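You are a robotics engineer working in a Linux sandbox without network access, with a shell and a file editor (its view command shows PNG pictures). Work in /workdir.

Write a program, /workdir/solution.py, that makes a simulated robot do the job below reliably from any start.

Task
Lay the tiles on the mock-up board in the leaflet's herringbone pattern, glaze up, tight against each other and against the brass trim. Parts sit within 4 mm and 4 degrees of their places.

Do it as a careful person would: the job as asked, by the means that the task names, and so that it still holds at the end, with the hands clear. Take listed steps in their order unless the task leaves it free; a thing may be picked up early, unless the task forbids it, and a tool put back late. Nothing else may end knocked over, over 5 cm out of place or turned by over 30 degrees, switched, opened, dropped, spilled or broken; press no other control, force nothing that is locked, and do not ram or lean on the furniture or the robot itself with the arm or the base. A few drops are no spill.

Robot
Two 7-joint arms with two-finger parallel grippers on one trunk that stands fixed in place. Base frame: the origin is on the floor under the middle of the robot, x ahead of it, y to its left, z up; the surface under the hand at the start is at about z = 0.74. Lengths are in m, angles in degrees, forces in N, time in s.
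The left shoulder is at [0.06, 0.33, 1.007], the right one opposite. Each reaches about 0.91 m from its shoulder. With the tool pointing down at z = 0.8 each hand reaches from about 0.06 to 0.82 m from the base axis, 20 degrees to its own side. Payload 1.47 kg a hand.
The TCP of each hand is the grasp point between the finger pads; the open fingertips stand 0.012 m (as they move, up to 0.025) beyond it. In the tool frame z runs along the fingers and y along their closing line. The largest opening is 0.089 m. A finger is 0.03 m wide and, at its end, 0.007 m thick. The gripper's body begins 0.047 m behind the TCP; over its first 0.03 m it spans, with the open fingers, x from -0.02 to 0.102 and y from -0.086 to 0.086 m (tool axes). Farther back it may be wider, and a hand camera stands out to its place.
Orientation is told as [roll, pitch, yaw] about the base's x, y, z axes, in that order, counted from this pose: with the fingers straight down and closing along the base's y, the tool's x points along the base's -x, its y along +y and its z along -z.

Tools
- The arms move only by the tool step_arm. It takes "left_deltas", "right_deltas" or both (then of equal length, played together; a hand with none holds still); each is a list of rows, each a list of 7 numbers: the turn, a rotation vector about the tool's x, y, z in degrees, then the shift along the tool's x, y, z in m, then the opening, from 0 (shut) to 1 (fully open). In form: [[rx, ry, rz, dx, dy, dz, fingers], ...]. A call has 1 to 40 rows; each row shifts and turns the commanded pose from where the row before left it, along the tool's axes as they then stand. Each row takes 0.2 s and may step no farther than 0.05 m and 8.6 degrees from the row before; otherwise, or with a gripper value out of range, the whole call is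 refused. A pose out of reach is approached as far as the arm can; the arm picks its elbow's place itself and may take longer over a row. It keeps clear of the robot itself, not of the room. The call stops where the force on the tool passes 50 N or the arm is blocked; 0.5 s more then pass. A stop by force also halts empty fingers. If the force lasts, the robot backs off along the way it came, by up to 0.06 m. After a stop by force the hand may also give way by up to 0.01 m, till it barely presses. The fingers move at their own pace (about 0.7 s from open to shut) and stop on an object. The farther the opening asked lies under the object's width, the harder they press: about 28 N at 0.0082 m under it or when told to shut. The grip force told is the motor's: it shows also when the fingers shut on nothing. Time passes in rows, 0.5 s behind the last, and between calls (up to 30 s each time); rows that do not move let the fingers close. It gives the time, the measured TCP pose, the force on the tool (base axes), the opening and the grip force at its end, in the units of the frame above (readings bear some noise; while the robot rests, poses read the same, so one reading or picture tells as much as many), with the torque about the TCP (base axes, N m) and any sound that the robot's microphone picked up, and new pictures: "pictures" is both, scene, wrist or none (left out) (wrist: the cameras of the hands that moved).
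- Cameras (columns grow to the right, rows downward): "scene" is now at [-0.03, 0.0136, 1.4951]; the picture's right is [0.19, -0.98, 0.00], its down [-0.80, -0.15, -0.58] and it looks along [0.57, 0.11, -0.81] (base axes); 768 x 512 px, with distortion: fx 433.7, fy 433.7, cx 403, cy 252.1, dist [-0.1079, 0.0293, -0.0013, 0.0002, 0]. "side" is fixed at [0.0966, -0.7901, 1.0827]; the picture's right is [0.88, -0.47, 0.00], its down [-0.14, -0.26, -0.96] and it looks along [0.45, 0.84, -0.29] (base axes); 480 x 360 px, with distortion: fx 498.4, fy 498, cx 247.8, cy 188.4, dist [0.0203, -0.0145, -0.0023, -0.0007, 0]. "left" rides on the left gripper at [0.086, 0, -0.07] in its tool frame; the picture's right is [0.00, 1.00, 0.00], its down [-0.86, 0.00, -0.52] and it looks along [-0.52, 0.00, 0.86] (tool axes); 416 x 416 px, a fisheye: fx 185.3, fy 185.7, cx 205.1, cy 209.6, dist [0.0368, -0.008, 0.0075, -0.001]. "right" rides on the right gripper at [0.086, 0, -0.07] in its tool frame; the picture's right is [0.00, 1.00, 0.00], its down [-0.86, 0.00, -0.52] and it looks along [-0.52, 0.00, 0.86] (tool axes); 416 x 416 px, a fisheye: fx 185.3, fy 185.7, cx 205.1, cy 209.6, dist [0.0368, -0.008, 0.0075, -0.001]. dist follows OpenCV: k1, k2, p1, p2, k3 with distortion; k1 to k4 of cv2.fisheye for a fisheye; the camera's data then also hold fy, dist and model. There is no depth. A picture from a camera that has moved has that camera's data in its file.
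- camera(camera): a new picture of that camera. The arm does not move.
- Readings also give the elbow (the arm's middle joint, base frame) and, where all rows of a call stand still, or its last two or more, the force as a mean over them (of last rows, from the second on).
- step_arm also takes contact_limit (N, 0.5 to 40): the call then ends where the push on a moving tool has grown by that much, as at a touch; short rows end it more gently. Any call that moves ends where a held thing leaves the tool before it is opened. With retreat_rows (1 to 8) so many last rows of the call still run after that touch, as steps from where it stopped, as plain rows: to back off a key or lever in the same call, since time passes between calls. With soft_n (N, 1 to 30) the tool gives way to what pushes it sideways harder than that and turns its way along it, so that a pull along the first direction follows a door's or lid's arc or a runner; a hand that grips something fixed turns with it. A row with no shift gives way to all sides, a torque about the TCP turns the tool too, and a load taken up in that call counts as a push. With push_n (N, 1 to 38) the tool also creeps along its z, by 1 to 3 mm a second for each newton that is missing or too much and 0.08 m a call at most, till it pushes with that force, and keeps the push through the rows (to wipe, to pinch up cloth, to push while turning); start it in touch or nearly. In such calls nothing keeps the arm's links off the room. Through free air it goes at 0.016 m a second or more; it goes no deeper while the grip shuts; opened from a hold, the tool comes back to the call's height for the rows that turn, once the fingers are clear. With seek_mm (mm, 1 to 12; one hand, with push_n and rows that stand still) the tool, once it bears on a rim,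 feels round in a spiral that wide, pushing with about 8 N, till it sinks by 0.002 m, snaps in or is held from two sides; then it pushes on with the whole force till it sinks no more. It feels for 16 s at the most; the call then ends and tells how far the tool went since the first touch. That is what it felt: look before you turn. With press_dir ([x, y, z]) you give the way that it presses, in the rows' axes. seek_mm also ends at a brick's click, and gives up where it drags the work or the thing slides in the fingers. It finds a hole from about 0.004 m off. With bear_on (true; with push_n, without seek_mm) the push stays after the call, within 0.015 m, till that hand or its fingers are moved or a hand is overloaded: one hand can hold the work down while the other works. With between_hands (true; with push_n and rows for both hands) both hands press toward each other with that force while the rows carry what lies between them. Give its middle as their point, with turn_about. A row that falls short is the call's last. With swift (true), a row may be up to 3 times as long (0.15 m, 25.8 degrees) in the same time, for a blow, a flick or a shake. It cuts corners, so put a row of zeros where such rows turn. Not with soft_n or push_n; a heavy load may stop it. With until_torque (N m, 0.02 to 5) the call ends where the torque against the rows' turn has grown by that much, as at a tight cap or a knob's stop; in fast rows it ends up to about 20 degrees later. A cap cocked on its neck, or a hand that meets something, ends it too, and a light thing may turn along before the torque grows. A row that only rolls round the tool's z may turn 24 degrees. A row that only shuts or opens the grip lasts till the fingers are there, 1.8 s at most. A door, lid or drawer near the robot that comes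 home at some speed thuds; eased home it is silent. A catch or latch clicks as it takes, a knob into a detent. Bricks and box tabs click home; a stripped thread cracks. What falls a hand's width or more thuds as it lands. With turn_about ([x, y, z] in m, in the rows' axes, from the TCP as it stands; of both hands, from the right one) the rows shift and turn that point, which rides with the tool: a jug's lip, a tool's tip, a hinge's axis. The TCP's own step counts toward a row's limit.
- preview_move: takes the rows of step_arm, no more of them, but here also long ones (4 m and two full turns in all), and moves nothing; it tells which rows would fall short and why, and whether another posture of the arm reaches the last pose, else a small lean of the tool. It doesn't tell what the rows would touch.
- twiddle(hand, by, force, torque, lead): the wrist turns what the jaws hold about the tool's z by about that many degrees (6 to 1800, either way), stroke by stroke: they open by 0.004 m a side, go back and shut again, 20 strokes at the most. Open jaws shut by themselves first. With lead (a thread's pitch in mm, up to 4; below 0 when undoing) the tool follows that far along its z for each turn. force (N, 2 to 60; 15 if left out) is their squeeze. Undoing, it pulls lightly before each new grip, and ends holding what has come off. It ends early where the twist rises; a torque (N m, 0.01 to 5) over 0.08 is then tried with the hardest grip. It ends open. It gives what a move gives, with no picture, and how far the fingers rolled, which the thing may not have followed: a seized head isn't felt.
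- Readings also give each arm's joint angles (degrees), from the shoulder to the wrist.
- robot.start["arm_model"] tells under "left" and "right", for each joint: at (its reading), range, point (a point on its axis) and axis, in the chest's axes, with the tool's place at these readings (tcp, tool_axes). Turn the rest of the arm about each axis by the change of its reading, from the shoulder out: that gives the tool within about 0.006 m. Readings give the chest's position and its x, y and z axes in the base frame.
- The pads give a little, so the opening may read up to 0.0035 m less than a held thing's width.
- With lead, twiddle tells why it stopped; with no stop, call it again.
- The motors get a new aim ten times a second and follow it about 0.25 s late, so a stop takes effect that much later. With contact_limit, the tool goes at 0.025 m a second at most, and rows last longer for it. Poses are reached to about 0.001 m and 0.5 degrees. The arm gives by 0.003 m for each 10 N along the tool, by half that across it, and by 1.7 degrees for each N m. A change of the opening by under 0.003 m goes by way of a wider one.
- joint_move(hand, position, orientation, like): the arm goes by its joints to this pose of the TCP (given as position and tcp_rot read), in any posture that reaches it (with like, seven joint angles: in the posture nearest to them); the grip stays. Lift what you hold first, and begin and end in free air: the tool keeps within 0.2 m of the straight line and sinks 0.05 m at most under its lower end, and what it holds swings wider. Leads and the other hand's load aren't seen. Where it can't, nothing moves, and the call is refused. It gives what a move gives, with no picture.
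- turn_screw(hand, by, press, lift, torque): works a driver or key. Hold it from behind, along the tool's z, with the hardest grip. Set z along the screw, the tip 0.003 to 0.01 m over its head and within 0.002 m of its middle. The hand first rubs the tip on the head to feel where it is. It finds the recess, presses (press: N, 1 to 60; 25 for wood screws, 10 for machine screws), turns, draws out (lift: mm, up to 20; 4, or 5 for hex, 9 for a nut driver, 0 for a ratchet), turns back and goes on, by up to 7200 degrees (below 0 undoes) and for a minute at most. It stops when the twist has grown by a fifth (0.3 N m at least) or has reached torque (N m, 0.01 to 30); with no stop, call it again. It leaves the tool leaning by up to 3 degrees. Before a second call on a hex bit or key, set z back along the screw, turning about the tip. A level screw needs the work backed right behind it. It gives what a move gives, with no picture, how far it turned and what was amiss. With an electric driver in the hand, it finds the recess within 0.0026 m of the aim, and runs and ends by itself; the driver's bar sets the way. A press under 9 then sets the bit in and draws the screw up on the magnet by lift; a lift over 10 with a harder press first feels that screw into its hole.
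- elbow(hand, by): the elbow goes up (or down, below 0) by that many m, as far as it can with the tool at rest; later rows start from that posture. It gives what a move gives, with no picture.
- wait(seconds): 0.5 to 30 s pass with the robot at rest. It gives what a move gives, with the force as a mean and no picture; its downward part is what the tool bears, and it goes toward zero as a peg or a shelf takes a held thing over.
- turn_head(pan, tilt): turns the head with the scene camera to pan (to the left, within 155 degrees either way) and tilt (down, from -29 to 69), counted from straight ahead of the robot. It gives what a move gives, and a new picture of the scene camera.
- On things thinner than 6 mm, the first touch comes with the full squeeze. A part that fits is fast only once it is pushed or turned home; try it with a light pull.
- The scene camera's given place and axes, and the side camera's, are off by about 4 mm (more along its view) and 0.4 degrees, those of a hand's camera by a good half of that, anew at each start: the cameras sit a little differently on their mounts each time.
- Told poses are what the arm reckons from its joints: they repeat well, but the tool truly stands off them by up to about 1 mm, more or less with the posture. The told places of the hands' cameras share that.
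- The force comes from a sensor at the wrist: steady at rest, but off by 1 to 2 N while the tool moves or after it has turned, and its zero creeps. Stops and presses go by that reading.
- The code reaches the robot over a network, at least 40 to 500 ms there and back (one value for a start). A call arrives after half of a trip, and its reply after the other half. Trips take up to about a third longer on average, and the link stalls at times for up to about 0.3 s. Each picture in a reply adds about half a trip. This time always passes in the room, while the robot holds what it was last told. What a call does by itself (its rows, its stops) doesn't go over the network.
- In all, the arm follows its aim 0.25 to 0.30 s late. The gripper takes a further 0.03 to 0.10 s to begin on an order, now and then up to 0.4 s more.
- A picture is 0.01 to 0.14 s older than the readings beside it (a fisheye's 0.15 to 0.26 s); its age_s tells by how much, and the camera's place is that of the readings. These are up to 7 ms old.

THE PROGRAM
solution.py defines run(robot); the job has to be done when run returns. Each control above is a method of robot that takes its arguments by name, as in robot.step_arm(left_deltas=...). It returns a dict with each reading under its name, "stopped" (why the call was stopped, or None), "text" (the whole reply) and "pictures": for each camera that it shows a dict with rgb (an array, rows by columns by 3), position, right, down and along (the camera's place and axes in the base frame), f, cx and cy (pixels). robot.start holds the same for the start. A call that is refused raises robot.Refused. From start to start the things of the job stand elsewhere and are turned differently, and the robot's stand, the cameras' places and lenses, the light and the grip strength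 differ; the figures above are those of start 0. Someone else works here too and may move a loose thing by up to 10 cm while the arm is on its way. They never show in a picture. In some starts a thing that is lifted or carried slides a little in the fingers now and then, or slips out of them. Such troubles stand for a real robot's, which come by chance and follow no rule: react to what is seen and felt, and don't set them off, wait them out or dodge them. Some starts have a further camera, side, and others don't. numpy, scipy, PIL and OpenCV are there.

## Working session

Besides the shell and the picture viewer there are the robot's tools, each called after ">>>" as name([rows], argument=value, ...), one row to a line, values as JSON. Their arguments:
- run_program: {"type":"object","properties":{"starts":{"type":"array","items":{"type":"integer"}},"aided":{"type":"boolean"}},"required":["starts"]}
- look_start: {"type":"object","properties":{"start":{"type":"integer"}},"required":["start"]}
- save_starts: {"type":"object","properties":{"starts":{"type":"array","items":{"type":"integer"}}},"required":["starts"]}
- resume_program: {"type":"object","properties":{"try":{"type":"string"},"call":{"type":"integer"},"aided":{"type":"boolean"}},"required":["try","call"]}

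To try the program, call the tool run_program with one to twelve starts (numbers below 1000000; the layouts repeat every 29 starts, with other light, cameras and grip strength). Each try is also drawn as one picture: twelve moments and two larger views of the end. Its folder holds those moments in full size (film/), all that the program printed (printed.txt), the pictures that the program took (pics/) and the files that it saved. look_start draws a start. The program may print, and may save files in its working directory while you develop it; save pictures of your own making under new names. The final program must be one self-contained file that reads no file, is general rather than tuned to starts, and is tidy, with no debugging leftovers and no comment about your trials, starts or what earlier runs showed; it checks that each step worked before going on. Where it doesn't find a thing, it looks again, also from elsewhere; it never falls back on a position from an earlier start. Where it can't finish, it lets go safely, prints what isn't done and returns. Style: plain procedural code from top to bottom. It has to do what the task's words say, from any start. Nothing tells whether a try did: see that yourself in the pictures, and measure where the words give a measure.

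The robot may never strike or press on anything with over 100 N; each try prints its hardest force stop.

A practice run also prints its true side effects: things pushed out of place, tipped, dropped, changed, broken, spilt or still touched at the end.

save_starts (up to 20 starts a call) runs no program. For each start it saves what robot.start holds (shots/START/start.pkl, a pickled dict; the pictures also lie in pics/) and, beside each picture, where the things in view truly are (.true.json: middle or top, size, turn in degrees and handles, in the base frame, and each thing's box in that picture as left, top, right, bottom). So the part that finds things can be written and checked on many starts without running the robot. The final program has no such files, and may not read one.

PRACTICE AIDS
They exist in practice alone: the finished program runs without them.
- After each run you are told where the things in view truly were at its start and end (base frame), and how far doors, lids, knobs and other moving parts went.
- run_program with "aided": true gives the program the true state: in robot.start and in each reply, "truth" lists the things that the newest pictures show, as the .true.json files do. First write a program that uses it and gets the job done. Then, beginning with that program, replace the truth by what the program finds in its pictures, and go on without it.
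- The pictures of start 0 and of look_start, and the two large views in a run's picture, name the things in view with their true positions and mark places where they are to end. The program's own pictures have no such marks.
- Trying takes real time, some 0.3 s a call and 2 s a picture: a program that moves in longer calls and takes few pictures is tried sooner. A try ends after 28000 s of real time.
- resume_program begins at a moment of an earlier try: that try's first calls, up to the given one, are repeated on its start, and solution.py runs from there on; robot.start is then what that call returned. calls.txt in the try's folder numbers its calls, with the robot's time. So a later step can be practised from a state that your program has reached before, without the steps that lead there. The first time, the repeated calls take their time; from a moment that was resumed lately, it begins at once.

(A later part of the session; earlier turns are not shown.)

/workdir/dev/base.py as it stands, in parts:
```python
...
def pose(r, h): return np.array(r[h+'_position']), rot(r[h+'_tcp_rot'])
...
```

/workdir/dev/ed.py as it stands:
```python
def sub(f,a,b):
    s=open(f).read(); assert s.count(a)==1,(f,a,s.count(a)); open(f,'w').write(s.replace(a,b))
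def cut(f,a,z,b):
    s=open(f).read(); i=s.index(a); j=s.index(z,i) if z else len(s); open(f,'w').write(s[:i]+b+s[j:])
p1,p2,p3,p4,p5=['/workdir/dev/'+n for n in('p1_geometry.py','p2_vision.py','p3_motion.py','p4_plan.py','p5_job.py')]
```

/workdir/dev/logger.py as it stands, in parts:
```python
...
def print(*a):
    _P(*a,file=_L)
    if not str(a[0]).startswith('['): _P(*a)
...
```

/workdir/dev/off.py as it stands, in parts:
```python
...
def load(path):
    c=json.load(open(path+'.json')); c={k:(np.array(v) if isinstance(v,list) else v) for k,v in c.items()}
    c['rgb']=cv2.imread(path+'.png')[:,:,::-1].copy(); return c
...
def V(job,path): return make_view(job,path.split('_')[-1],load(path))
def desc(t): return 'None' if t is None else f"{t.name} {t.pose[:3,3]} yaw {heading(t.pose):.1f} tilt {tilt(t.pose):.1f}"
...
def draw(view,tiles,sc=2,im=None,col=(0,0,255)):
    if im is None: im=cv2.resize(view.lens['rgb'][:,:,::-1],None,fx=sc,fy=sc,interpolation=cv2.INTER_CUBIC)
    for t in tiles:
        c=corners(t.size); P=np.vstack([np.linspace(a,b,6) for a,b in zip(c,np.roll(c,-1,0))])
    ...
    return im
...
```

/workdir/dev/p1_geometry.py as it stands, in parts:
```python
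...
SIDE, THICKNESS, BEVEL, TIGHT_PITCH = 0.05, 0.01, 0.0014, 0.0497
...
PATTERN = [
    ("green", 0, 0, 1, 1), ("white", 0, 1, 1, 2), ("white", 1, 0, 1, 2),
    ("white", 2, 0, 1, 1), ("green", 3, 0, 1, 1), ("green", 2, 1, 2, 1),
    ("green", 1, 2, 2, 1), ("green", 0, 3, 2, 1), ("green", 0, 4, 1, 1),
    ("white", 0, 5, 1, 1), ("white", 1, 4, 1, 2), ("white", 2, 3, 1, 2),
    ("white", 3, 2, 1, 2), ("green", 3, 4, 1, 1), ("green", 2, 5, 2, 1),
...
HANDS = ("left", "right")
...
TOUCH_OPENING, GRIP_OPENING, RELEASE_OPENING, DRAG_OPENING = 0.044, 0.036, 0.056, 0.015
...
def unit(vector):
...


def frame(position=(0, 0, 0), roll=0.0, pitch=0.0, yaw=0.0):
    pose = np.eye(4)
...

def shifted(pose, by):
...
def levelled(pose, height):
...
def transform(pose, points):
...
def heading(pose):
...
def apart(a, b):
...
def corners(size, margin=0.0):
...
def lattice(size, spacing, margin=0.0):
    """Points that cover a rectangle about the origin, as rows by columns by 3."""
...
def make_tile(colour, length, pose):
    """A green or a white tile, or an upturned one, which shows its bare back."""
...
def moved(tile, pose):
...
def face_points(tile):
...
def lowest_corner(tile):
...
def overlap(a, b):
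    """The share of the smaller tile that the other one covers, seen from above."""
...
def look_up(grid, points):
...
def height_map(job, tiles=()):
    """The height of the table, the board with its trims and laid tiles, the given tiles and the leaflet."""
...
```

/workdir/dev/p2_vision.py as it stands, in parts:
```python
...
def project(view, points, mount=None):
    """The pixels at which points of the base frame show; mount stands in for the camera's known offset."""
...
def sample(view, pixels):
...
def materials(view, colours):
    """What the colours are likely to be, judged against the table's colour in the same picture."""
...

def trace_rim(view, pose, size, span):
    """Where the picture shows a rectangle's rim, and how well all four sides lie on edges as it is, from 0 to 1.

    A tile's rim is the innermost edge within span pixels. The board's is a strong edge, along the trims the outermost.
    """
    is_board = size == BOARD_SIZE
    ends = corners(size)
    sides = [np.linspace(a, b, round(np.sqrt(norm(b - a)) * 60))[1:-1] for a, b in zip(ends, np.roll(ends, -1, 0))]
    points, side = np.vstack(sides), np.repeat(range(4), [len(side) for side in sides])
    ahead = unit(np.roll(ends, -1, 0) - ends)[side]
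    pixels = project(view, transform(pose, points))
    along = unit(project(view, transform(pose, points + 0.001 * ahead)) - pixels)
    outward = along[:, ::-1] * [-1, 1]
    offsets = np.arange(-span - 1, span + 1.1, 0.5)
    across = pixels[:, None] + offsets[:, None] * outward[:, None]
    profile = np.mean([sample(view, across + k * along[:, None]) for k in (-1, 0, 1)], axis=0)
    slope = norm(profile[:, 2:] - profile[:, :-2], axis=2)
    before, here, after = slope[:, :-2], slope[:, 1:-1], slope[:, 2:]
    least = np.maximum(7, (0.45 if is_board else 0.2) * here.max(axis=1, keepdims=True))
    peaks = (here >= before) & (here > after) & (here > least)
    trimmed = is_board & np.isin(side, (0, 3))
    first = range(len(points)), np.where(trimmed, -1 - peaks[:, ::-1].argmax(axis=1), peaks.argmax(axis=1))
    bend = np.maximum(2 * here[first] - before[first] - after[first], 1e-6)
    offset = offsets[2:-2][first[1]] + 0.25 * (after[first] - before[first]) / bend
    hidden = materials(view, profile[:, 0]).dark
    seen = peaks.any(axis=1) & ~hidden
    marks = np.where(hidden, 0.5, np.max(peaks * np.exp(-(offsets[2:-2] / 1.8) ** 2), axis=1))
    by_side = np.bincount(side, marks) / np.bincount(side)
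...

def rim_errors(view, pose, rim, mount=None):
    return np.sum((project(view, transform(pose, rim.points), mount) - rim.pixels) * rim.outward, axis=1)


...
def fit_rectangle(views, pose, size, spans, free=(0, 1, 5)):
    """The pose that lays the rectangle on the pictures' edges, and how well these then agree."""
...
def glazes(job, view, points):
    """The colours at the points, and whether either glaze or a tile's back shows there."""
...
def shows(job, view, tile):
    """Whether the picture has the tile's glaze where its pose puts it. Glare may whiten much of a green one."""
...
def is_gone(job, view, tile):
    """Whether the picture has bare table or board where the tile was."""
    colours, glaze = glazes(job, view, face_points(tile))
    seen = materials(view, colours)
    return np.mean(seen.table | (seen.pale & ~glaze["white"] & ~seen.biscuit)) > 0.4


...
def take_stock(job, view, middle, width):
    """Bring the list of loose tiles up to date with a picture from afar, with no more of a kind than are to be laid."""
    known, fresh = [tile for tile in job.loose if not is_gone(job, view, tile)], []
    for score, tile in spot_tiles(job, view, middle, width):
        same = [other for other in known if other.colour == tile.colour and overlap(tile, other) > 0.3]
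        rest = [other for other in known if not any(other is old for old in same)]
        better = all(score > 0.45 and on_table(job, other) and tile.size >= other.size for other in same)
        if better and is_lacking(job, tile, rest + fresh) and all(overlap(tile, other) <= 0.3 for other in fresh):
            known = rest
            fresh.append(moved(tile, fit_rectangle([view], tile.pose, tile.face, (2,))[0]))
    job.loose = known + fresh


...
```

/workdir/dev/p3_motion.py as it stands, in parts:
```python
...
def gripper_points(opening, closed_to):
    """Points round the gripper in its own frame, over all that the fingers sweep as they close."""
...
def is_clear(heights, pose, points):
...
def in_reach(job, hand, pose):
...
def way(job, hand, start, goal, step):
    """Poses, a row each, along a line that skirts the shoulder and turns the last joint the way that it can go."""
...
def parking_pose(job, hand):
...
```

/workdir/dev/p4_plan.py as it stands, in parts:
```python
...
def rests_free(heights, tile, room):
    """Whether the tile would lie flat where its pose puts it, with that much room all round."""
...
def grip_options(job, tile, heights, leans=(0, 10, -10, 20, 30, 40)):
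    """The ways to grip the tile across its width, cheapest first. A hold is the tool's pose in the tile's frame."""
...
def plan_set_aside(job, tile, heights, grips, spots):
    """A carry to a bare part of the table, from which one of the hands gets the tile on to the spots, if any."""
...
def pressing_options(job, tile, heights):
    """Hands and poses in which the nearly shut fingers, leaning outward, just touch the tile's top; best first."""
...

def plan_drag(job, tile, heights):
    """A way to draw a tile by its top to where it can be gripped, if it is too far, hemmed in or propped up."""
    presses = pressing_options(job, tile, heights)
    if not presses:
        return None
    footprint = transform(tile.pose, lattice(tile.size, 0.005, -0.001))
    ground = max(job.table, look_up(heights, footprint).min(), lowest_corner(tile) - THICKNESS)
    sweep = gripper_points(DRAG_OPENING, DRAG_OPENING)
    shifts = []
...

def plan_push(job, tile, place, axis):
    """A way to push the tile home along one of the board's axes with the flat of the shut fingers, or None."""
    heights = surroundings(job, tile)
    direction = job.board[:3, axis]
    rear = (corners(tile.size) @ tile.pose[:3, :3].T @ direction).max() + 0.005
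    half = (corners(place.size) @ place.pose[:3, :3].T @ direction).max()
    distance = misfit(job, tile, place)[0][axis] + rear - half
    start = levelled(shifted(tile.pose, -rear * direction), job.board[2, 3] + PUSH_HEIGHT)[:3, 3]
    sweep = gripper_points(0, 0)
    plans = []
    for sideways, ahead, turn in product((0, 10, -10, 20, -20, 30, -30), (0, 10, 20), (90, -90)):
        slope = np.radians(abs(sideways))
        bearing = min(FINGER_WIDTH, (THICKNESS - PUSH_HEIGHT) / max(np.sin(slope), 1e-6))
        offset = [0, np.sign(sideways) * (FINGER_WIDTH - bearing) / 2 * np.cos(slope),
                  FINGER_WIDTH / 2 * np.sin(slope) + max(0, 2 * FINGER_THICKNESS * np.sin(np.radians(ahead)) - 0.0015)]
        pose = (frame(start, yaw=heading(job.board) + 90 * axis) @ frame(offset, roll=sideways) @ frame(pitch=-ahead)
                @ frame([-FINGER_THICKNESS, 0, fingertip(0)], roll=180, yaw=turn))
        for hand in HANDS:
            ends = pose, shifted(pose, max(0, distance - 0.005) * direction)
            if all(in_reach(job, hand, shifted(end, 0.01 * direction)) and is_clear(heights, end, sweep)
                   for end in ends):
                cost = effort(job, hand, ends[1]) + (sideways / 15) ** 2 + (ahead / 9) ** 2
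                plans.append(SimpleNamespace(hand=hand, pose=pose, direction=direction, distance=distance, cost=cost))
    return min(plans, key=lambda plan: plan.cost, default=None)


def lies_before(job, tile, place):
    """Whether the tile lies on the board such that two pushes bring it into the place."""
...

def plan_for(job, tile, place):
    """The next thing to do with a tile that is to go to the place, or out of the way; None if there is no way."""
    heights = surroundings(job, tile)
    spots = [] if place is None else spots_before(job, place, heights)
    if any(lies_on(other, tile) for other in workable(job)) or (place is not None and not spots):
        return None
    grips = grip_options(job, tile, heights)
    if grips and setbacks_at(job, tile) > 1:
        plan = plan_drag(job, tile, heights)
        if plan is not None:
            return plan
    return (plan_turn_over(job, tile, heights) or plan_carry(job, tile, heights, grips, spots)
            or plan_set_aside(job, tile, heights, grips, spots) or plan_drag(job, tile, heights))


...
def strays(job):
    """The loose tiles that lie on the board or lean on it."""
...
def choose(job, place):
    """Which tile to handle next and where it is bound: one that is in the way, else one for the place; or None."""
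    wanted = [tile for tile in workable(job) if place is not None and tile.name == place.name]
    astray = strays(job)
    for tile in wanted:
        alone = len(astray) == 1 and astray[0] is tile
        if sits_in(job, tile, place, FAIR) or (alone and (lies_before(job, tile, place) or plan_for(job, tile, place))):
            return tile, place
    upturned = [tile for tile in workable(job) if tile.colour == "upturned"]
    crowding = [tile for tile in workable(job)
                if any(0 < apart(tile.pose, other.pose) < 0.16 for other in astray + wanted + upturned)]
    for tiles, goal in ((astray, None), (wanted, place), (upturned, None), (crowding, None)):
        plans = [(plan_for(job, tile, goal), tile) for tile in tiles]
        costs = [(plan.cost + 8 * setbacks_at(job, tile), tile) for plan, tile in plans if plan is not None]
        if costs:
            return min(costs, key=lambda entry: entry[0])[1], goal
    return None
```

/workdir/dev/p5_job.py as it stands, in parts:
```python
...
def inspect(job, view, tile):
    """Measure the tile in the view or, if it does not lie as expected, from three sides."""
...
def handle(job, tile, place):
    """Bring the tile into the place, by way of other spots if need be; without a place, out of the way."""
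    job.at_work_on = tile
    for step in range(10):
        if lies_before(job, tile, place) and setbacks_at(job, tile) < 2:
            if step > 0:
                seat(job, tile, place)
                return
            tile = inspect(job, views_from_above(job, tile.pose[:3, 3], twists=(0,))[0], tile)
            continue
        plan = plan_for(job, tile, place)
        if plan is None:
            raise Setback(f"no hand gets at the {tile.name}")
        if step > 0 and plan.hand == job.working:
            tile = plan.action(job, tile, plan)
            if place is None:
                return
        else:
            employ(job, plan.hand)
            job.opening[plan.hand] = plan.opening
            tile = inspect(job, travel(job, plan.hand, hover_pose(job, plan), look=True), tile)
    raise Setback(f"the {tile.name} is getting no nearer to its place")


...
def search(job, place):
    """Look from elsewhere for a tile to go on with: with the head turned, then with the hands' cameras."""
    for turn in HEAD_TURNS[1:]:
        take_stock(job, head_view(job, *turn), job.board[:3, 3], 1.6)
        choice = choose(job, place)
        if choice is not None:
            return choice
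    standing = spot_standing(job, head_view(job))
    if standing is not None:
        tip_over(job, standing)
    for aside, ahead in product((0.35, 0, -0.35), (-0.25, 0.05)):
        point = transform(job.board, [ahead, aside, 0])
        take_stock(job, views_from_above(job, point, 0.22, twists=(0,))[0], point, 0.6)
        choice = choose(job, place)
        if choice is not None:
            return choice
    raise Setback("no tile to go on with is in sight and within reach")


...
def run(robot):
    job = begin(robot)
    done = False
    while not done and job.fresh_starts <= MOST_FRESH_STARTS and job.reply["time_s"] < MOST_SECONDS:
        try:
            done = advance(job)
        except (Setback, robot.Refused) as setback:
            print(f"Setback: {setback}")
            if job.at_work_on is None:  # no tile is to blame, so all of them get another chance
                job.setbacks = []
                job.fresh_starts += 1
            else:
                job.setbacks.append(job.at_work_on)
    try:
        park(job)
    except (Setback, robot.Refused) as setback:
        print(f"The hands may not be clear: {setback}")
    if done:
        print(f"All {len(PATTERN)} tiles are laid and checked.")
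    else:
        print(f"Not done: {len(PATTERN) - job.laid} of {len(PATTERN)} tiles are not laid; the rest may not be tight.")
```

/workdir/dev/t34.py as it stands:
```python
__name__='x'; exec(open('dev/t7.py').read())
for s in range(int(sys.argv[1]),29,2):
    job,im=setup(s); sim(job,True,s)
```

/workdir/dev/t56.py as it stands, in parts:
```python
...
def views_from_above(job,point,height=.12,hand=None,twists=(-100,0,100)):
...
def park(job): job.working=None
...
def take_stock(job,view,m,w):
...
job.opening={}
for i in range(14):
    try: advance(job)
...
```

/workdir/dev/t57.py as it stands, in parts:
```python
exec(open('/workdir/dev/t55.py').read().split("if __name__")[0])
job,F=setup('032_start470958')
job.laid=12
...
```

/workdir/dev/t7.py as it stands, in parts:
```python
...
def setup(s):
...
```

View /workdir/pics/z.png

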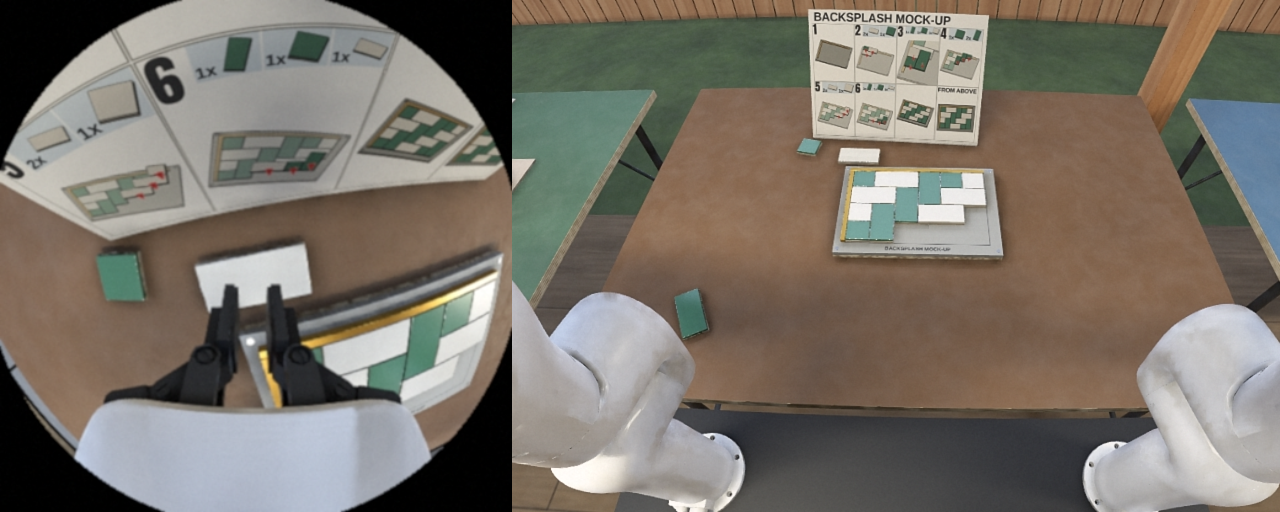

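```bash
cd /workdir; cat dev/t7.py; nproc; grep -l "random" dev/t*.py; cat dev/t52.py
```

```text
exec(open('dev/off.py').read())
L=pickle.load(open('dev/layouts.pkl','rb'))
def setup(s):
    job=newjob(); b,T=L[s]; job.board=frame([b[0],round(b[1]/.05)*.05,.758]); job.places=pattern_places(job.board)
    v=V(job,f'shots/{s}/pics/000_scene'); t=time.time(); chart_table(job,v); job.t=time.time()-t
    im=np.uint8(colours_at(v,map_points(.74)))[:,:,::-1].copy()
    for m,c in((job.hidden,(255,0,0)),(job.leaflet>0,(0,0,255))): cv2.drawContours(im,cv2.findContours(np.uint8(m),0,1)[0],-1,c,3)
    P=map_points(.74)-job.board[:3,3]; job.bare=(P[...,0]>-.4)&(P[...,0]<.45)&(abs(P[...,1])<.6)&~job.hidden
    job.loose=list(map(truetile,T))
    return job,cv2.resize(im[150:520,250:950][::-1,::-1],(280,148),interpolation=cv2.INTER_AREA)
def sim(job,verbose=True,s=''):
    out=[]; tm=0
    for it in range(40):
        if job.laid==15: break
        job.working=None; job.aim={h:parking_pose(job,h) for h in HANDS}; place=job.places[job.laid]
        t=time.time(); c=choose(job,place); tm=max(tm,time.time()-t)
        if c is None: out.append('STUCK'); break
        tile,goal=c; plan=plan_for(job,tile,goal); job.working=plan.hand
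        tile=replace_tile(job,tile,moved(tile,plan.spot)); tag=plan.hand[0]+(f'{tilt(plan.pose):.0f}' if tilt(plan.pose)>1 else '')
        if lies_before(job,tile,goal):
            job.aim[plan.hand]=plan.spot@plan.hold; gap=misfit(job,tile,place)[0]; tag+='+'*round(gap[:2].sum()/.015-2)
            for axis in np.argsort(-gap[:2]):
                p=plan_push(job,tile,place,axis)
                if p is None: tag+='NOPUSH'; continue
                if p.hand!=job.working or tilt(p.pose)>1: tag+=f'/{p.hand[0]}{"xy"[axis]}{tilt(p.pose):.0f}'
                job.working=p.hand; job.aim[p.hand]=p.pose; gap[axis]=0
                tile = replace_tile(job, tile, moved(tile, shifted(place.pose, -job.board[:3, :2] @ gap[:2])))
            replace_tile(job,tile,None); job.laid+=1; out.append(tag)
        else: out.append(('(drag ' if plan.action is drag else '(via ' if goal else '(ASIDE ')+tag+')')
    if verbose or job.laid<15 or 'NOPUSH' in ''.join(out): print(s,job.laid,' '.join(o for o in out if '(' in o or 'NO' in o or 'ST' in o),f'{tm:.1f}s',flush=True)
if __name__=='__main__':
    ims=[]
    for s in range(29):
        job,im=setup(s); ims.append(im); sim(job,True,s)
    print(job.t); ims.append(ims[0]*0)
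    cv2.imwrite('pics/z.png',np.vstack([np.hstack(ims[i:i+5]) for i in range(0,30,5)]))
2
dev/t26.py
exec(open('/workdir/dev/off.py').read())
if sys.argv[1]=='old': exec(open('/workdir/dev/bak14/solution.py').read())
def VG(job,path,level,cast):
    c=load(path); cam=path.split('_')[-1]
    if level:
        v=make_view(job,cam,c); blur=cv2.GaussianBlur(np.float32(c['rgb']),(0,0),.7)
        have=(np.exp(v.table_tone[0])-8)*blur[100:200,150:250].mean()/v.image[100:200,150:250].mean()
        c['rgb']=np.uint8(np.clip(np.float32(c['rgb'])*level/have*np.array([1+cast,1,1-cast])+.5,0,255))
    return make_view(job,cam,c)
CASES=[(0,0),(26,0),(150,0),(170,0),(150,-.06)] if sys.argv[2]=="0" else [(0,0),(150,.06),(100,-.1),(100,.1),(130,.1)]
tot={c:np.zeros(7,int) for c in CASES}
for run in ('019_start107','020_start115','020_start118','020_start119','019_start112'):
    fs=[f[:-4] for f in sorted(glob.glob(f'/workdir/runs/{run}/pics/*.png'),key=lambda f:int(f.split('/')[-1].split('_')[0]))]
    sc=[i for i,f in enumerate(fs) if 'scene' in f][2:]
    ref=None
    for cs in CASES:
        job=newjob(); v=VG(job,fs[sc[0]],*cs); job.board=spot_board(job,v)
        if job.board is None: continue
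        tot[cs][0]+=1
        job.places=pattern_places(job.board); chart_table(job,v); v=VG(job,fs[sc[0]],*cs); take_stock(job,v,job.board[:3,3],1.4)
        if ref is None:
            ref=job.loose; c=job.board[:2,3]; B=frame([0.61+0.05*round((c[0]-.61)/.05),0.05*round(c[1]/.05),.758]); bare=job.bare
        tot[cs][1]+=sum(any(t.name==r.name and apart(t.pose,r.pose)<.008 for t in job.loose) for r in ref)
        job.laid=15; v=VG(job,fs[sc[-1]],*cs); tot[cs][2]+=sum(shows(job,v,p) for p in job.places)
        job.board=B; job.places=pattern_places(B); job.loose=[]; job.bare=bare
        vs=[VG(job,f,*cs) for f in fs[sc[-1]+1:sc[-1]+4]]
        tot[cs][5]+=sum((lambda t: t is not None and tilt(t.pose)<1)(laid_tile(job,vs,p)) for p in job.places)
        job.laid=0
        for f in fs[sc[0]-6:sc[0]:3]: tot[cs][6]+=spot_board(job,VG(job,f,*cs)) is not None
        for k,(a,b) in enumerate(zip(sc,sc[1:])):
            job.laid=min(k,14)
            v=VG(job,fs[a+1],*cs); p=along_sight(v,v.told[:3,3]+v.told[:3,2],.75); t=min(ref,key=lambda t:norm(t.pose[:3,3]-p))
            t=moved(t,fit_rectangle([v],t.pose,t.face,(14,))[0])
            tot[cs][3]+=confirm_tile(job,v,t) is not None
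            if len(sc)==16: tot[cs][4]+=confirm_tile(job,VG(job,fs[b-1],*cs),job.places[k]) is not None
print(sys.argv[1],'board stock laid-shown hover seated review handboard')
for cs in CASES: print(sys.argv[1],cs,tot[cs])
```

```bash
cd /workdir; cat dev/t26.py; cat > dev/t58.py <<'E'
__name__='x'; exec(open('dev/t7.py').read())
# a tile moved by up to 10 cm, alone on the table: does a chain of plans bring it on to the board?
def chain(job,tile,place):
    out=[]
    for i in range(6):
        job.loose=[tile]; job.working=None; job.aim={h:parking_pose(job,h) for h in HANDS}
        if lies_before(job,tile,place): return out
        p=plan_for(job,tile,place)
        if p is None: return out+['STUCK']
        out.append(p.action.__name__); tile=moved(tile,p.spot)
    return out+['LOOP']
n=bad=0; t0=time.time(); slow=0
for s in range(int(sys.argv[1]),29,2):
    rng=np.random.default_rng(s); job,_=setup(s); T=list(job.loose)
    for t in T:
        for k in range(4):
            a=rng.uniform(0,6.28); d=rng.uniform(.05,.1); u=moved(t,shifted(t.pose,[d*np.cos(a),d*np.sin(a),0])@frame(yaw=rng.uniform(-20,20)))
            job.laid=rng.choice([i for i,p in enumerate(job.places) if p.name==u.name]); job.loose=[u]
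            lf=job.leaflet; job.leaflet=np.where(lf>job.table+.04,lf,0); ok=rests_free(height_map(job),u,.003); job.leaflet=lf
            if not ok: continue
            n+=1
            if u.pose[0,3]<.62 and rests_free(height_map(job),u,.04): continue
            t1=time.time(); c=chain(job,u,job.places[job.laid]); slow=max(slow,time.time()-t1)
            if c[-1] in('STUCK','LOOP'): bad+=1; print(s,job.board[:2,3],desc(u),c,flush=True)
print('cases',n,'bad',bad,'slowest',slow,time.time()-t0)
E
(OMP_NUM_THREADS=1 python3 dev/t58.py 0 > /tmp/a0 & OMP_NUM_THREADS=1 python3 dev/t58.py 1 > /tmp/a1; wait); cat /tmp/a0 /tmp/a1
```

```text
__name__='x'
exec(open('dev/t7.py').read())
import copy
rng=np.random.default_rng(int(sys.argv[1]))
for s in range(29):
    job0,im=setup(s)
    for k in range(4):
        job=copy.deepcopy(job0); job.leaflet=np.roll(job.leaflet,rng.integers(-6,7,2),(0,1)); job.leaflet[:20]=0
        d=[*rng.normal(0,.004,2),0]; job.loose=[moved(t,shifted(t.pose,d)) for t in job.loose]
        for i in rng.permutation(15)[:5*(k>1)]:
            t=job.loose[i]; a=rng.uniform(0,360); n=moved(t,shifted(t.pose,frame(yaw=a)[:3,0]*rng.uniform(.04,.1))@frame(yaw=rng.uniform(-15,15)))
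            if rests_free(surroundings(job,t),n,0.01): job.loose[i]=n
        sim(job,False,f'{s}/{k}')
        for t in job.loose:
            if t.name==job.places[job.laid].name: print('   ',desc(t),len(pressing_options(job,t,surroundings(job,t))), job.board[:2,3],'%.3f'%min(norm((t.pose[:3,3]-h)[:2]) for h in job.shoulder.values()))
2 [0.6547 0.05  ] white tile [0.9908 0.4678 0.75  ] yaw -177.5 tilt 0.0 ['STUCK']
12 [0.659 0.05 ] white tile [0.9533 0.454  0.75  ] yaw 144.1 tilt 0.0 ['STUCK']
12 [0.659 0.05 ] white tile [0.9707 0.4358 0.75  ] yaw 177.7 tilt 0.0 ['STUCK']
14 [0.608 0.   ] white tile [0.9519 0.319  0.75  ] yaw 53.5 tilt 0.0 ['STUCK']
18 [0.604 0.1  ] white tile [0.9383 0.3662 0.75  ] yaw -107.2 tilt 0.0 ['STUCK']
26 [0.62 0.05] white tile [ 0.9217 -0.1328  0.75  ] yaw 100.0 tilt 0.0 ['STUCK']
28 [0.6099 0.1   ] white tile [ 0.9634 -0.168   0.75  ] yaw -63.0 tilt 0.0 ['STUCK']
28 [0.6099 0.1   ] white tile [0.9091 0.5085 0.75  ] yaw 98.4 tilt 0.0 ['STUCK']
cases 767 bad 8 slowest 0.26909852027893066 21.73216676712036
5 [0.654 0.   ] white tile [ 0.8191 -0.1175  0.75  ] yaw -94.3 tilt 0.0 ['STUCK']
13 [0.6057 0.    ] green half tile [0.9188 0.3814 0.75  ] yaw 7.3 tilt 0.0 ['STUCK']
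17 [ 0.612 -0.05 ] white tile [0.9476 0.3264 0.75  ] yaw -147.1 tilt 0.0 ['STUCK']
17 [ 0.612 -0.05 ] white tile [0.9377 0.4153 0.75  ] yaw -136.2 tilt 0.0 ['STUCK']
19 [0.6581 0.    ] green half tile [0.9854 0.3249 0.75  ] yaw 21.1 tilt 0.0 ['STUCK']
19 [0.6581 0.    ] green half tile [0.9869 0.3155 0.75  ] yaw 54.8 tilt 0.0 ['STUCK']
cases 723 bad 6 slowest 0.4784097671508789 18.896865844726562
```

```bash
cd /workdir; cat > /tmp/e.py <<'E'
exec(open('dev/ed.py').read())
cut(p4,'def plan_drag(','def plan_push(','''def free_shifts(job, tile, heights, step):
    """How the tile can slide without meeting anything, shortest first: distance, direction and the ground's height."""
    footprint = transform(tile.pose, lattice(tile.size, 0.005, -0.001))
    ground = max(job.table, look_up(heights, footprint).min(), lowest_corner(tile) - THICKNESS)
    shifts = []
    for bearing in range(0, 360, 20):
        direction = frame(yaw=heading(tile.pose) + bearing)[:3, 0]
        blocked = np.sum(look_up(heights, footprint) > ground + 0.005)
        for distance in np.arange(step, 0.22, step):
            under = look_up(heights, footprint + distance * direction)
            if np.sum(under > ground + 0.005) > blocked:
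                break
            blocked = np.sum(under > ground + 0.005)
            shifts.append((distance, direction, under.max()))
    return sorted(shifts, key=lambda shift: shift[0])


def is_handy(job, tile, heights):
    """Whether the tile is near enough and lies free enough to be gripped."""
    near = min(norm((tile.pose[:3, 3] - job.shoulder[hand])[:2]) for hand in HANDS) < 0.8
    return near and bool(grip_options(job, tile, heights))


def plan_drag(job, tile, heights, will_do=is_handy, step=0.01):
    """A way to draw a tile that is too far, hemmed in or propped up by its top to a spot that will do; or None."""
    presses = pressing_options(job, tile, heights)
    if not presses:
        return None
    sweep = gripper_points(DRAG_OPENING, DRAG_OPENING)
    for distance, direction, level in free_shifts(job, tile, heights, step):
        short, there = (moved(tile, levelled(shifted(tile.pose, d * direction), level + THICKNESS))
                        for d in (distance - 0.015, distance))
        if not (distance > 0.025 and rests_free(heights, there, 0.008)
                and will_do(job, short, heights) and will_do(job, there, heights)):
            continue
        for hand, pose in presses:
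            stations = [shifted(pose, share * distance * direction) for share in (0.33, 0.67, 1)]
            if all(in_reach(job, hand, station) and is_clear(heights, station, sweep) for station in stations):
                return SimpleNamespace(action=drag, hand=hand, pose=pose, opening=DRAG_OPENING,
                                       shift=distance * direction, spot=there.pose, cost=30 + 10 * distance)
    return None


def plan_drag_round(job, tile, heights):
    """The first of two drags that take a tile round a corner, such as from behind the board; or None."""
    plan = plan_drag(job, tile, heights, will_do=plan_drag, step=0.03)
    if plan is not None:
        plan.cost *= 2
    return plan


''')
sub(p4,'''            or plan_set_aside(job, tile, heights, grips, spots) or plan_drag(job, tile, heights))''','''            or plan_set_aside(job, tile, heights, grips, spots) or plan_drag(job, tile, heights)
            or plan_drag_round(job, tile, heights))''')
E
python3 /tmp/e.py; time python3 dev/t57.py; (OMP_NUM_THREADS=1 python3 dev/t58.py 0 > /tmp/a0 & OMP_NUM_THREADS=1 python3 dev/t58.py 1 > /tmp/a1; wait); cat /tmp/a0 /tmp/a1; (OMP_NUM_THREADS=1 python3 dev/t34.py 0 > /tmp/a0 & OMP_NUM_THREADS=1 python3 dev/t34.py 1 > /tmp/a1; wait); cat /tmp/a0 /tmp/a1 | cut -c1-170
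```

```text
board [0.6103 0.0002 0.758 ] 0.025309220880161954
leaflet x from 0.8119999999999999 y -0.18799999999999994 0.29200000000000004
1 0.775 0 247 None | green: drag left cost 30.3 -> [0.8016 0.3044] lean 30
1 0.78 0 253 drag left cost 61.8 -> [0.7514 0.2336] lean 15 | green: drag left cost 30.3 -> [0.8016 0.3044] lean 30
1 0.7832 0 250 drag left cost 31.0 -> [0.7515 0.2431] lean 15 | green: drag left cost 30.3 -> [0.8016 0.3044] lean 30
1 0.785 0 248 drag left cost 62.4 -> [0.7469 0.2621] lean 15 | green: drag left cost 30.3 -> [0.8016 0.3044] lean 30
1 0.79 0 251 drag left cost 62.4 -> [0.7519 0.2621] lean 15 | green: drag left cost 30.3 -> [0.8016 0.3044] lean 30
1 0.8 0 221 None | green: drag left cost 30.3 -> [0.8016 0.3044] lean 30
1 0.81 0 142 None | green: drag left cost 30.3 -> [0.8016 0.3044] lean 30
1 0.82 0 63 None | green: drag left cost 30.3 -> [0.8016 0.3044] lean 30
0 0.775 0 247 drag left cost 60.6 -> [0.786  0.1762] lean 15 | green: 
0 0.78 0 253 drag left cost 60.6 -> [0.7808 0.1783] lean 15 | green: 
0 0.7832 0 250 drag left cost 30.9 -> [0.7546 0.2336] lean 15 | green: 
0 0.785 0 248 drag left cost 30.9 -> [0.7564 0.2336] lean 15 | green: 
0 0.79 0 251 drag left cost 30.9 -> [0.7614 0.2336] lean 15 | green: 
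0 0.8 0 221 drag left cost 31.2 -> [0.7619 0.2621] lean 30 | green: 
0 0.81 0 142 drag left cost 31.5 -> [0.7624 0.2905] lean 30 | green: 
0 0.82 0 63 drag left cost 31.1 -> [0.7515 0.2344] lean 30 | green: 
2 [0.6547 0.05  ] white tile [0.9908 0.4678 0.75  ] yaw -177.5 tilt 0.0 ['STUCK']
12 [0.659 0.05 ] white tile [0.9533 0.454  0.75  ] yaw 144.1 tilt 0.0 ['STUCK']
12 [0.659 0.05 ] white tile [0.9707 0.4358 0.75  ] yaw 177.7 tilt 0.0 ['STUCK']
14 [0.608 0.   ] white tile [0.9519 0.319  0.75  ] yaw 53.5 tilt 0.0 ['STUCK']
18 [0.604 0.1  ] white tile [0.9383 0.3662 0.75  ] yaw -107.2 tilt 0.0 ['STUCK']
26 [0.62 0.05] white tile [ 0.9217 -0.1328  0.75  ] yaw 100.0 tilt 0.0 ['STUCK']
28 [0.6099 0.1   ] white tile [ 0.9634 -0.168   0.75  ] yaw -63.0 tilt 0.0 ['STUCK']
cases 767 bad 7 slowest 8.262896060943604 33.1073112487793
17 [ 0.612 -0.05 ] white tile [0.9476 0.3264 0.75  ] yaw -147.1 tilt 0.0 ['STUCK']
19 [0.6581 0.    ] green half tile [0.9854 0.3249 0.75  ] yaw 21.1 tilt 0.0 ['STUCK']
19 [0.6581 0.    ] green half tile [0.9869 0.3155 0.75  ] yaw 54.8 tilt 0.0 ['STUCK']
cases 723 bad 3 slowest 11.54279899597168 33.73999285697937
0 15 (drag l15) 0.1s
2 15 (drag l45) 0.1s
4 15 (drag l55) 2.9s
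6 15 (drag l30) (drag l55) 1.4s
8 15 (drag l30) 0.1s
10 15  0.1s
12 15 (drag r30) (drag l15) 0.1s
14 15 (drag l30) 0.2s
16 15 (drag r15) 0.1s
18 15 (drag l30) 0.2s
20 15  0.1s
22 15 (drag r30) 0.2s
24 15 (drag l15) (drag l30) 0.2s
26 15 (drag l30) (drag r30) 10.4s
28 15 (drag r45) (drag l30) (drag l15) 5.2s
1 15  0.1s
3 15 (drag l30) 1.4s
5 15 (drag r30) 3.3s
7 15  0.1s
9 15  0.1s
11 15  0.1s
13 15  0.1s
15 15 (drag l30) 0.1s
17 15  0.1s
19 15 (drag l15) (drag l55) 1.3s
21 15 (drag l30) 0.2s
23 15 (drag l30) 0.2s
25 15 (drag l30) (drag l15) 0.2s
27 15 (drag l15) 0.2s
real	0m15.056s
user	0m15.716s
sys	0m0.116s
```

```bash
cd /workdir; cat > dev/t59.py <<'E'
exec(open('/workdir/dev/t55.py').read().split("if __name__")[0])
job,F=setup('032_start470958')
job.laid=12
job.setbacks=[make_tile('white',.1,frame([.784,.148,.75]))]*4+[make_tile('white',.1,frame([.343,.4365,.75]))]*4
for k in (417,418,419,420,421,423,424,425,426,429,430):
    v=V(job,F[k])
    if k<422: take_stock(job,v,job.board[:3,3],1.5)
    else:
        aside,ahead=list(product((0.35, 0, -0.35), (-0.25, 0.05)))[(423,424,425,426,429,430).index(k)]
        take_stock(job,v,transform(job.board,[ahead,aside,0]),.6)
    print(k,[desc(t) for t in job.loose if t.colour!='green'],len(strays(job)))
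job.setbacks=[]
for k,l in ((433,12),(440,12),(452,12),(480,13),(501,14),(522,15),(538,15),(586,15)):
    job.laid=l; take_stock(job,V(job,F[k]),job.board[:3,3],1.4); print(k,[desc(t) for t in strays(job)])
cv2.imwrite('/workdir/pics/z.png',np.hstack([draw(V(job,F[k]),strays(job),1) for k in (423,424,425,426)]))
E
python3 dev/t59.py
```

```text
417 ['white tile [0.7836 0.1483 0.75  ] yaw 88.8 tilt 0.0'] 0
418 ['white tile [0.7835 0.1479 0.75  ] yaw 88.5 tilt 0.0'] 0
419 ['white tile [0.7839 0.1482 0.75  ] yaw 88.7 tilt 0.0'] 0
420 ['white tile [0.7837 0.1481 0.75  ] yaw 88.8 tilt 0.0'] 0
421 ['white tile [0.7837 0.1481 0.75  ] yaw 88.7 tilt 0.0'] 0
423 ['white tile [0.7837 0.1481 0.75  ] yaw 88.7 tilt 0.0', 'white tile [0.3425 0.4366 0.75  ] yaw 27.2 tilt 0.0'] 0
424 ['white tile [0.3425 0.4366 0.75  ] yaw 27.2 tilt 0.0', 'white tile [0.7842 0.1495 0.75  ] yaw 88.5 tilt 0.0'] 0
425 ['white tile [0.3425 0.4366 0.75  ] yaw 27.2 tilt 0.0', 'white tile [0.7842 0.1495 0.75  ] yaw 88.5 tilt 0.0'] 0
426 ['white tile [0.3425 0.4366 0.75  ] yaw 27.2 tilt 0.0', 'white tile [0.7842 0.1495 0.75  ] yaw 88.5 tilt 0.0', 'white tile [0.5399 0.1142 0.768 ] yaw 96.6 tilt 0.0'] 1
429 ['white tile [0.3425 0.4366 0.75  ] yaw 27.2 tilt 0.0', 'white tile [0.7842 0.1495 0.75  ] yaw 88.5 tilt 0.0', 'white tile [0.5399 0.1142 0.768 ] yaw 96.6 tilt 0.0'] 1
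430 ['white tile [0.3425 0.4366 0.75  ] yaw 27.2 tilt 0.0', 'white tile [0.7842 0.1495 0.75  ] yaw 88.5 tilt 0.0', 'white tile [0.5399 0.1142 0.768 ] yaw 96.6 tilt 0.0'] 1
433 ['white tile [0.5399 0.1142 0.768 ] yaw 96.6 tilt 0.0']
440 ['white tile [0.5399 0.1142 0.768 ] yaw 96.6 tilt 0.0']
452 ['white tile [0.5399 0.1142 0.768 ] yaw 96.6 tilt 0.0']
480 ['white tile [0.5399 0.1142 0.768 ] yaw 96.6 tilt 0.0']
501 ['white tile [0.5399 0.1142 0.768 ] yaw 96.6 tilt 0.0']
522 ['white tile [0.5399 0.1142 0.768 ] yaw 96.6 tilt 0.0']
538 ['white tile [0.5399 0.1142 0.768 ] yaw 96.6 tilt 0.0']
586 ['white tile [0.5399 0.1142 0.768 ] yaw 96.6 tilt 0.0']
```

View /workdir/pics/z.png

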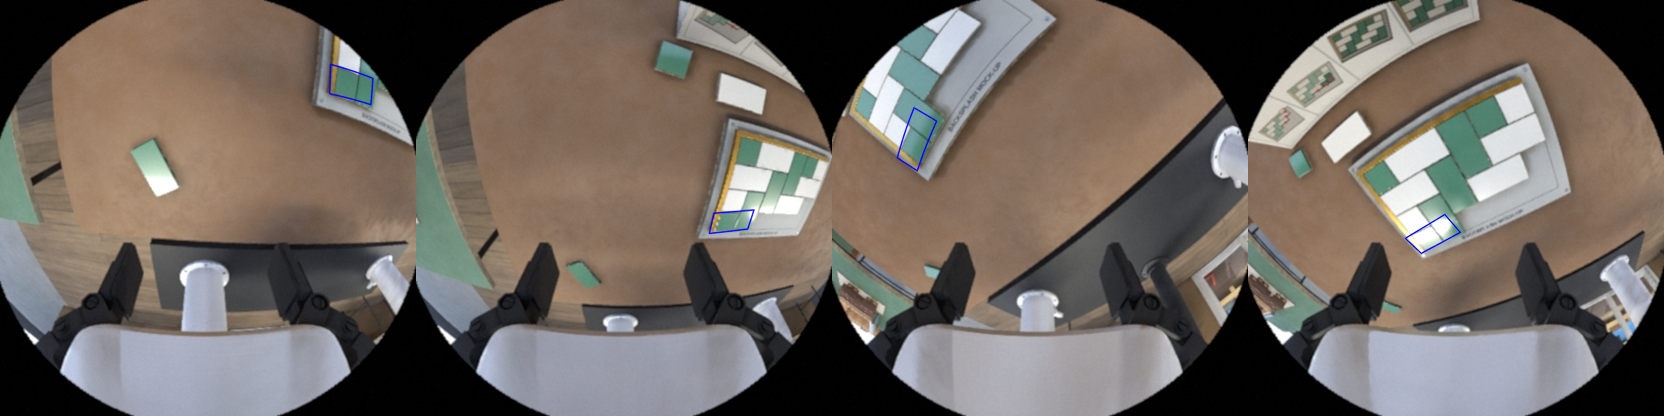

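```bash
cd /workdir; cat > /tmp/e.py <<'E'
exec(open('dev/ed.py').read())
cut(p4,'def plan_drag_round(','def plan_push(','')
sub(p4,'''def plan_for(job, tile, place):
    """The next thing to do with a tile that is to go to the place, or out of the way; None if there is no way."""
''','''def plan_for(job, tile, place, roundabout=False):
    """The next thing to do with a tile that is to go to the place, or out of the way; None if there is no way.

    With roundabout, this may be the first of two drags, as round a corner of the board.
    """
''')
sub(p4,'''            or plan_drag_round(job, tile, heights))''','''            or (plan_drag(job, tile, heights, will_do=plan_drag, step=0.03) if roundabout else None))''')
sub(p4,'''            return min(costs, key=lambda entry: entry[0])[1], goal
    return None
''','''            return min(costs, key=lambda entry: entry[0])[1], goal
    return next(((tile, place) for tile in wanted if plan_for(job, tile, place, roundabout=True)), None)
''')
sub(p5,'''        plan = plan_for(job, tile, place)
''','''        plan = plan_for(job, tile, place, roundabout=True)
''')
sub(p2,'''    """Whether the picture has bare table or board where the tile was."""
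    colours, glaze = glazes(job, view, face_points(tile))
    seen = materials(view, colours)
    return np.mean(seen.table | (seen.pale & ~glaze["white"] & ~seen.biscuit)) > 0.4
''','''    """Whether the picture has bare table or board where the tile was, or green where glare passed for a tile."""
    colours, glaze = glazes(job, view, face_points(tile))
    seen = materials(view, colours)
    bare = seen.table | (seen.pale & ~glaze["white"] & ~seen.biscuit)
    return bare.mean() > 0.4 or (tile.colour != "green" and glaze["green"].mean() > 0.75)
''')
sub(p2,'''    """Bring the list of loose tiles up to date with a picture from afar, with no more of a kind than are to be laid."""
''','''    """Bring the list of loose tiles up to date with a picture from afar, with no more of a kind than are to be laid.

    A tile that has not moved keeps its pose, which may be from close by.
    """
''')
sub(p2,'''            fresh.append(moved(tile, fit_rectangle([view], tile.pose, tile.face, (2,))[0]))
''','''            tile = moved(tile, fit_rectangle([view], tile.pose, tile.face, (2,))[0])
            fresh.append(next((old for old in same if old.size == tile.size and overlap(tile, old) > 0.88), tile))
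''')
sub(p5,'''    """Look from elsewhere for a tile to go on with: with the head turned, then with the hands' cameras."""
''','''    """Look anew for a tile to go on with: closely at what lies astray, then with the head turned and the hands."""
    for tile in strays(job):
        job.at_work_on = tile
        inspect(job, views_from_above(job, tile.pose[:3, 3], twists=(0,))[0], tile)
    job.at_work_on = None
    park(job)
''')
sub(p5,'''    else:
        print(f"Not done: {len(PATTERN) - job.laid} of {len(PATTERN)} tiles are not laid; the rest may not be tight.")
''','''    elif job.laid == len(PATTERN):
        print("Not done: all tiles were laid, but the last look did not show them all tight in their places.")
    else:
        print(f"Not done: {len(PATTERN) - job.laid} of {len(PATTERN)} tiles are not laid; the rest may not be tight.")
''')
E
python3 /tmp/e.py; python3 dev/t59.py | tail -9; sed -i 's/range(14)/range(3)/' dev/t56.py; python3 dev/t56.py | cut -c1-250
cat > dev/t60.py <<'E'
exec(open('/workdir/dev/t55.py').read().split("if __name__")[0])
job,F=setup('032_start583402'); p=job.places[0]; t=moved(p,shifted(p.pose,[-.021,-.021,0]))
np.set_printoptions(precision=0,linewidth=220)
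for n in (37,39):
    v=V(job,F[n]); pose,a=fit_rectangle([v],t.pose,t.face,(7,4,3))
    c=corners(t.face)
    for a_,b_ in zip(c,np.roll(c,-1,0)):
        m=project(v,transform(pose,(a_+b_)/2)); al=unit(project(v,transform(pose,b_))-project(v,transform(pose,a_))); o=al[::-1]*[-1,1]
        prof=np.mean([sample(v,(m+k*al+np.arange(-6,7)[:,None]*o)[None])[0] for k in (-1,0,1)],0)
        print(n,'in',prof[0],'out',prof[-1],'slope',norm(np.diff(prof,axis=0),axis=1),'rg',np.diff(prof[:,0]-prof[:,1]))
E
python3 dev/t60.py
```

```text
430 ['white tile [0.7836 0.1483 0.75  ] yaw 88.8 tilt 0.0', 'white tile [0.5399 0.1142 0.768 ] yaw 96.6 tilt 0.0'] 1
433 []
440 []
452 []
480 []
501 []
522 []
538 []
586 []
  stock 342 ['white tile [0.7832 0.1482 0.75  ] yaw 88.9 tilt 0.0 sb0', 'green tile [0.3431 0.4365 0.75  ] yaw 27.0 tilt 0.0 sb0', 'green half tile [0.8161 0.2781 0.75  ] yaw 78.9 tilt 0.0 sb0']
37 in [ 66. 107.  87.] out [103. 105.  99.] slope [ 2.  1.  1.  3.  7. 10. 12.  8.  3.  1.  2.  2.] rg [ 1.  1.  0.  2.  7. 10.  9.  7.  3. -0. -1.  0.]
37 in [ 71. 114.  93.] out [136. 136. 127.] slope [ 0.  2.  2.  7. 14. 14.  9.  9. 10.  7.  3.  1.] rg [ 0.  1.  2.  3.  6.  9.  9.  8.  5.  1. -0. -1.]
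37 in [57. 97. 81.] out [105. 103.  95.] slope [ 1.  1.  1.  4.  6.  5. 10. 19. 19.  9.  2.  3.] rg [-0. -0.  1.  2.  4.  6.  8.  8.  7.  4.  2. -0.]
37 in [58. 96. 81.] out [96. 99. 99.] slope [ 1.  1.  2.  3.  5.  6.  8.  5.  7. 12. 14. 13.] rg [0. 1. 2. 4. 7. 8. 7. 4. 2. 0. 1. 1.]
39 in [ 79. 115.  96.] out [107. 108. 102.] slope [1. 1. 1. 3. 6. 6. 5. 4. 2. 0. 1. 2.] rg [ 1.  1.  2.  4.  7.  8.  7.  5.  2.  0. -1. -0.]
39 in [114. 140. 123.] out [150. 151. 146.] slope [4. 3. 4. 6. 4. 3. 3. 3. 5. 6. 6. 5.] rg [ 0.  1.  2.  3.  4.  4.  4.  3.  2.  1.  0. -0.]
39 in [ 82. 117.  99.] out [102. 102.  96.] slope [ 1.  1.  1.  3. 10. 10.  9. 17.  9.  3.  7.  7.] rg [-0. -0.  1.  3.  6.  8.  8.  5.  3.  1.  1.  1.]
39 in [ 69. 107.  89.] out [66. 69. 71.] slope [ 1.  1.  1.  3.  9. 17. 17.  7.  3.  2.  4. 11.] rg [ 0.  1.  0.  2.  4.  7.  8.  7.  4.  2.  1. -0.]moves on
```

```bash
cd /workdir; ls runs | sed -n '/^019/,$p' | tr '\n' ' '; cat > dev/t61.py <<'E'
exec(open('/workdir/dev/t55.py').read().split("if __name__")[0])
src=open('/workdir/dev/bak16/p2_vision.py').read(); src=src[src.index('def trace_rim'):src.index('def rim_errors')]
L='''    least = np.maximum(7, (0.45 if is_board else 0.2) * here.max(axis=1, keepdims=True))
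'''
VAR={'base':src,'thr5':src.replace('np.maximum(7,','np.maximum(5,'),
 'gate':src.replace(L,'''    hue = abs((profile[:, 3:-1] - profile[:, 1:-3]) @ [1, -1, 0])
    least = np.maximum(7 - 0.5 * hue, (0.45 if is_board else 0.2) * here.max(axis=1, keepdims=True))
'''),
 'chan':src.replace("slope = norm(profile[:, 2:] - profile[:, :-2], axis=2)","d = profile[:, 2:] - profile[:, :-2]; slope = np.hypot(norm(d, axis=2), d[...,0]-d[...,1])")}
runs=[r.split('/')[-1] for r in sorted(glob.glob('/workdir/runs/*')) if r.split('/')[-1]>='019']
out=[]
for run in runs[int(sys.argv[1])::2]:
    exec(VAR['base'])
    try: job,F=setup(run)
    except Exception as e: print(run,'skip',e); continue
    fs=[F[k] for k in sorted(F)]; sc=[i for i,f in enumerate(fs) if 'scene' in f][2:]
    for a,b in zip(sc,sc[1:]):
        if b-a!=5: continue
        job.laid=0; vs=V(job,fs[b]); k=-1
        for p in job.places:
            if shows(job,vs,p) and not is_gone(job,vs,p): k+=1
            else: break
        if k<0: continue
        job.laid=k; p=job.places[k]; t=moved(p,shifted(p.pose,[-.021,-.021,0])); v1,v2=V(job,fs[b-2]),V(job,fs[b-1]); row=[]
        for name,code in VAR.items():
            exec(code); q1,a1=fit_rectangle([v1],t.pose,t.face,(7,4,3)); q2,a2=fit_rectangle([v2],p.pose,p.face,(7,4,3))
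            row.append([a1,a2,apart(q1,t.pose)*1e3,apart(q2,p.pose)*1e3,abs(heading(inv(p.pose)@q2))])
        out.append((run,k,p.colour,np.array(row)))
pickle.dump((list(VAR),out),open(f'/tmp/r{sys.argv[1]}.pkl','wb'))
E
(OMP_NUM_THREADS=1 python3 dev/t61.py 0 & OMP_NUM_THREADS=1 python3 dev/t61.py 1; wait)
cat > dev/t62.py <<'E'
import pickle,numpy as np
np.set_printoptions(precision=2,suppress=True,linewidth=170)
n,a=pickle.load(open('/tmp/r0.pkl','rb')); a+=pickle.load(open('/tmp/r1.pkl','rb'))[1]
for col in('green','white'):
    A=np.array([r[3] for r in a if r[2]==col and r[3][0,2]<5]); print(col,len(A))
    for i,name in enumerate(n): print(name,'agree carry',np.percentile(A[:,i,0],[0,1,5,50]),'seated',np.percentile(A[:,i,1],[0,1,5,50]),'err mm',np.percentile(A[:,i,2],[50,95]),np.percentile(A[:,i,3],[50,95,100]),'deg',np.percentile(A[:,i,4],[50,95,100]))
E
python3 dev/t62.py
```

```text
019_start105 019_start106 019_start107 019_start108 019_start109 019_start110 019_start111 019_start112 019_start113 019_start114 020_start115 020_start116 020_start117 020_start118 020_start119 020_start120 020_start121 020_start122 020_start123 027_start11 027_start117 027_start124 027_start125 027_start128 027_start129 027_start130 027_start131 027_start132 027_start133 027_start213 027_start225 028_start130961 028_start18342 028_start264118 028_start391577 028_start508230 028_start5107 028_start642809 028_start77015 028_start785463 028_start936724 029_start936724 030_start936724 031_start936724 032_start158020 032_start227746 032_start2906 032_start346113 032_start41207 032_start470958 032_start583402 032_start719875 032_start864290 032_start99331 030_start936724 skip list index out of range
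029_start936724 skip list index out of range
green 232
base agree carry [0.44 0.5  0.69 0.9 ] seated [0.25 0.5  0.65 0.84] err mm [1.14 3.43] [1.06 2.81 6.12] deg [0.3  0.89 1.51]
thr5 agree carry [0.5  0.5  0.75 0.91] seated [0.25 0.5  0.66 0.86] err mm [1.15 3.43] [1.04 2.83 6.09] deg [0.3  0.93 1.51]
gate agree carry [0.5  0.5  0.76 0.91] seated [0.25 0.5  0.66 0.86] err mm [1.14 3.43] [1.04 2.83 6.12] deg [0.28 0.9  1.51]
chan agree carry [0.5  0.5  0.75 0.93] seated [0.25 0.5  0.66 0.88] err mm [1.11 3.42] [0.9  2.27 6.09] deg [0.33 0.83 1.26]
white 245
base agree carry [0.1  0.5  0.77 0.94] seated [0.08 0.5  0.87 0.96] err mm [1.09 2.5 ] [0.78 1.67 8.52] deg [0.13 0.46 2.49]
thr5 agree carry [0.1  0.5  0.77 0.94] seated [0.08 0.5  0.87 0.96] err mm [1.09 2.5 ] [0.78 1.67 8.52] deg [0.13 0.46 2.49]
gate agree carry [0.1  0.5  0.77 0.94] seated [0.08 0.5  0.87 0.96] err mm [1.09 2.5 ] [0.78 1.67 8.52] deg [0.13 0.46 2.49]
chan agree carry [0.1  0.5  0.77 0.94] seated [0.08 0.5  0.87 0.96] err mm [1.09 2.5 ] [0.78 1.68 8.38] deg [0.14 0.46 3.54]
```

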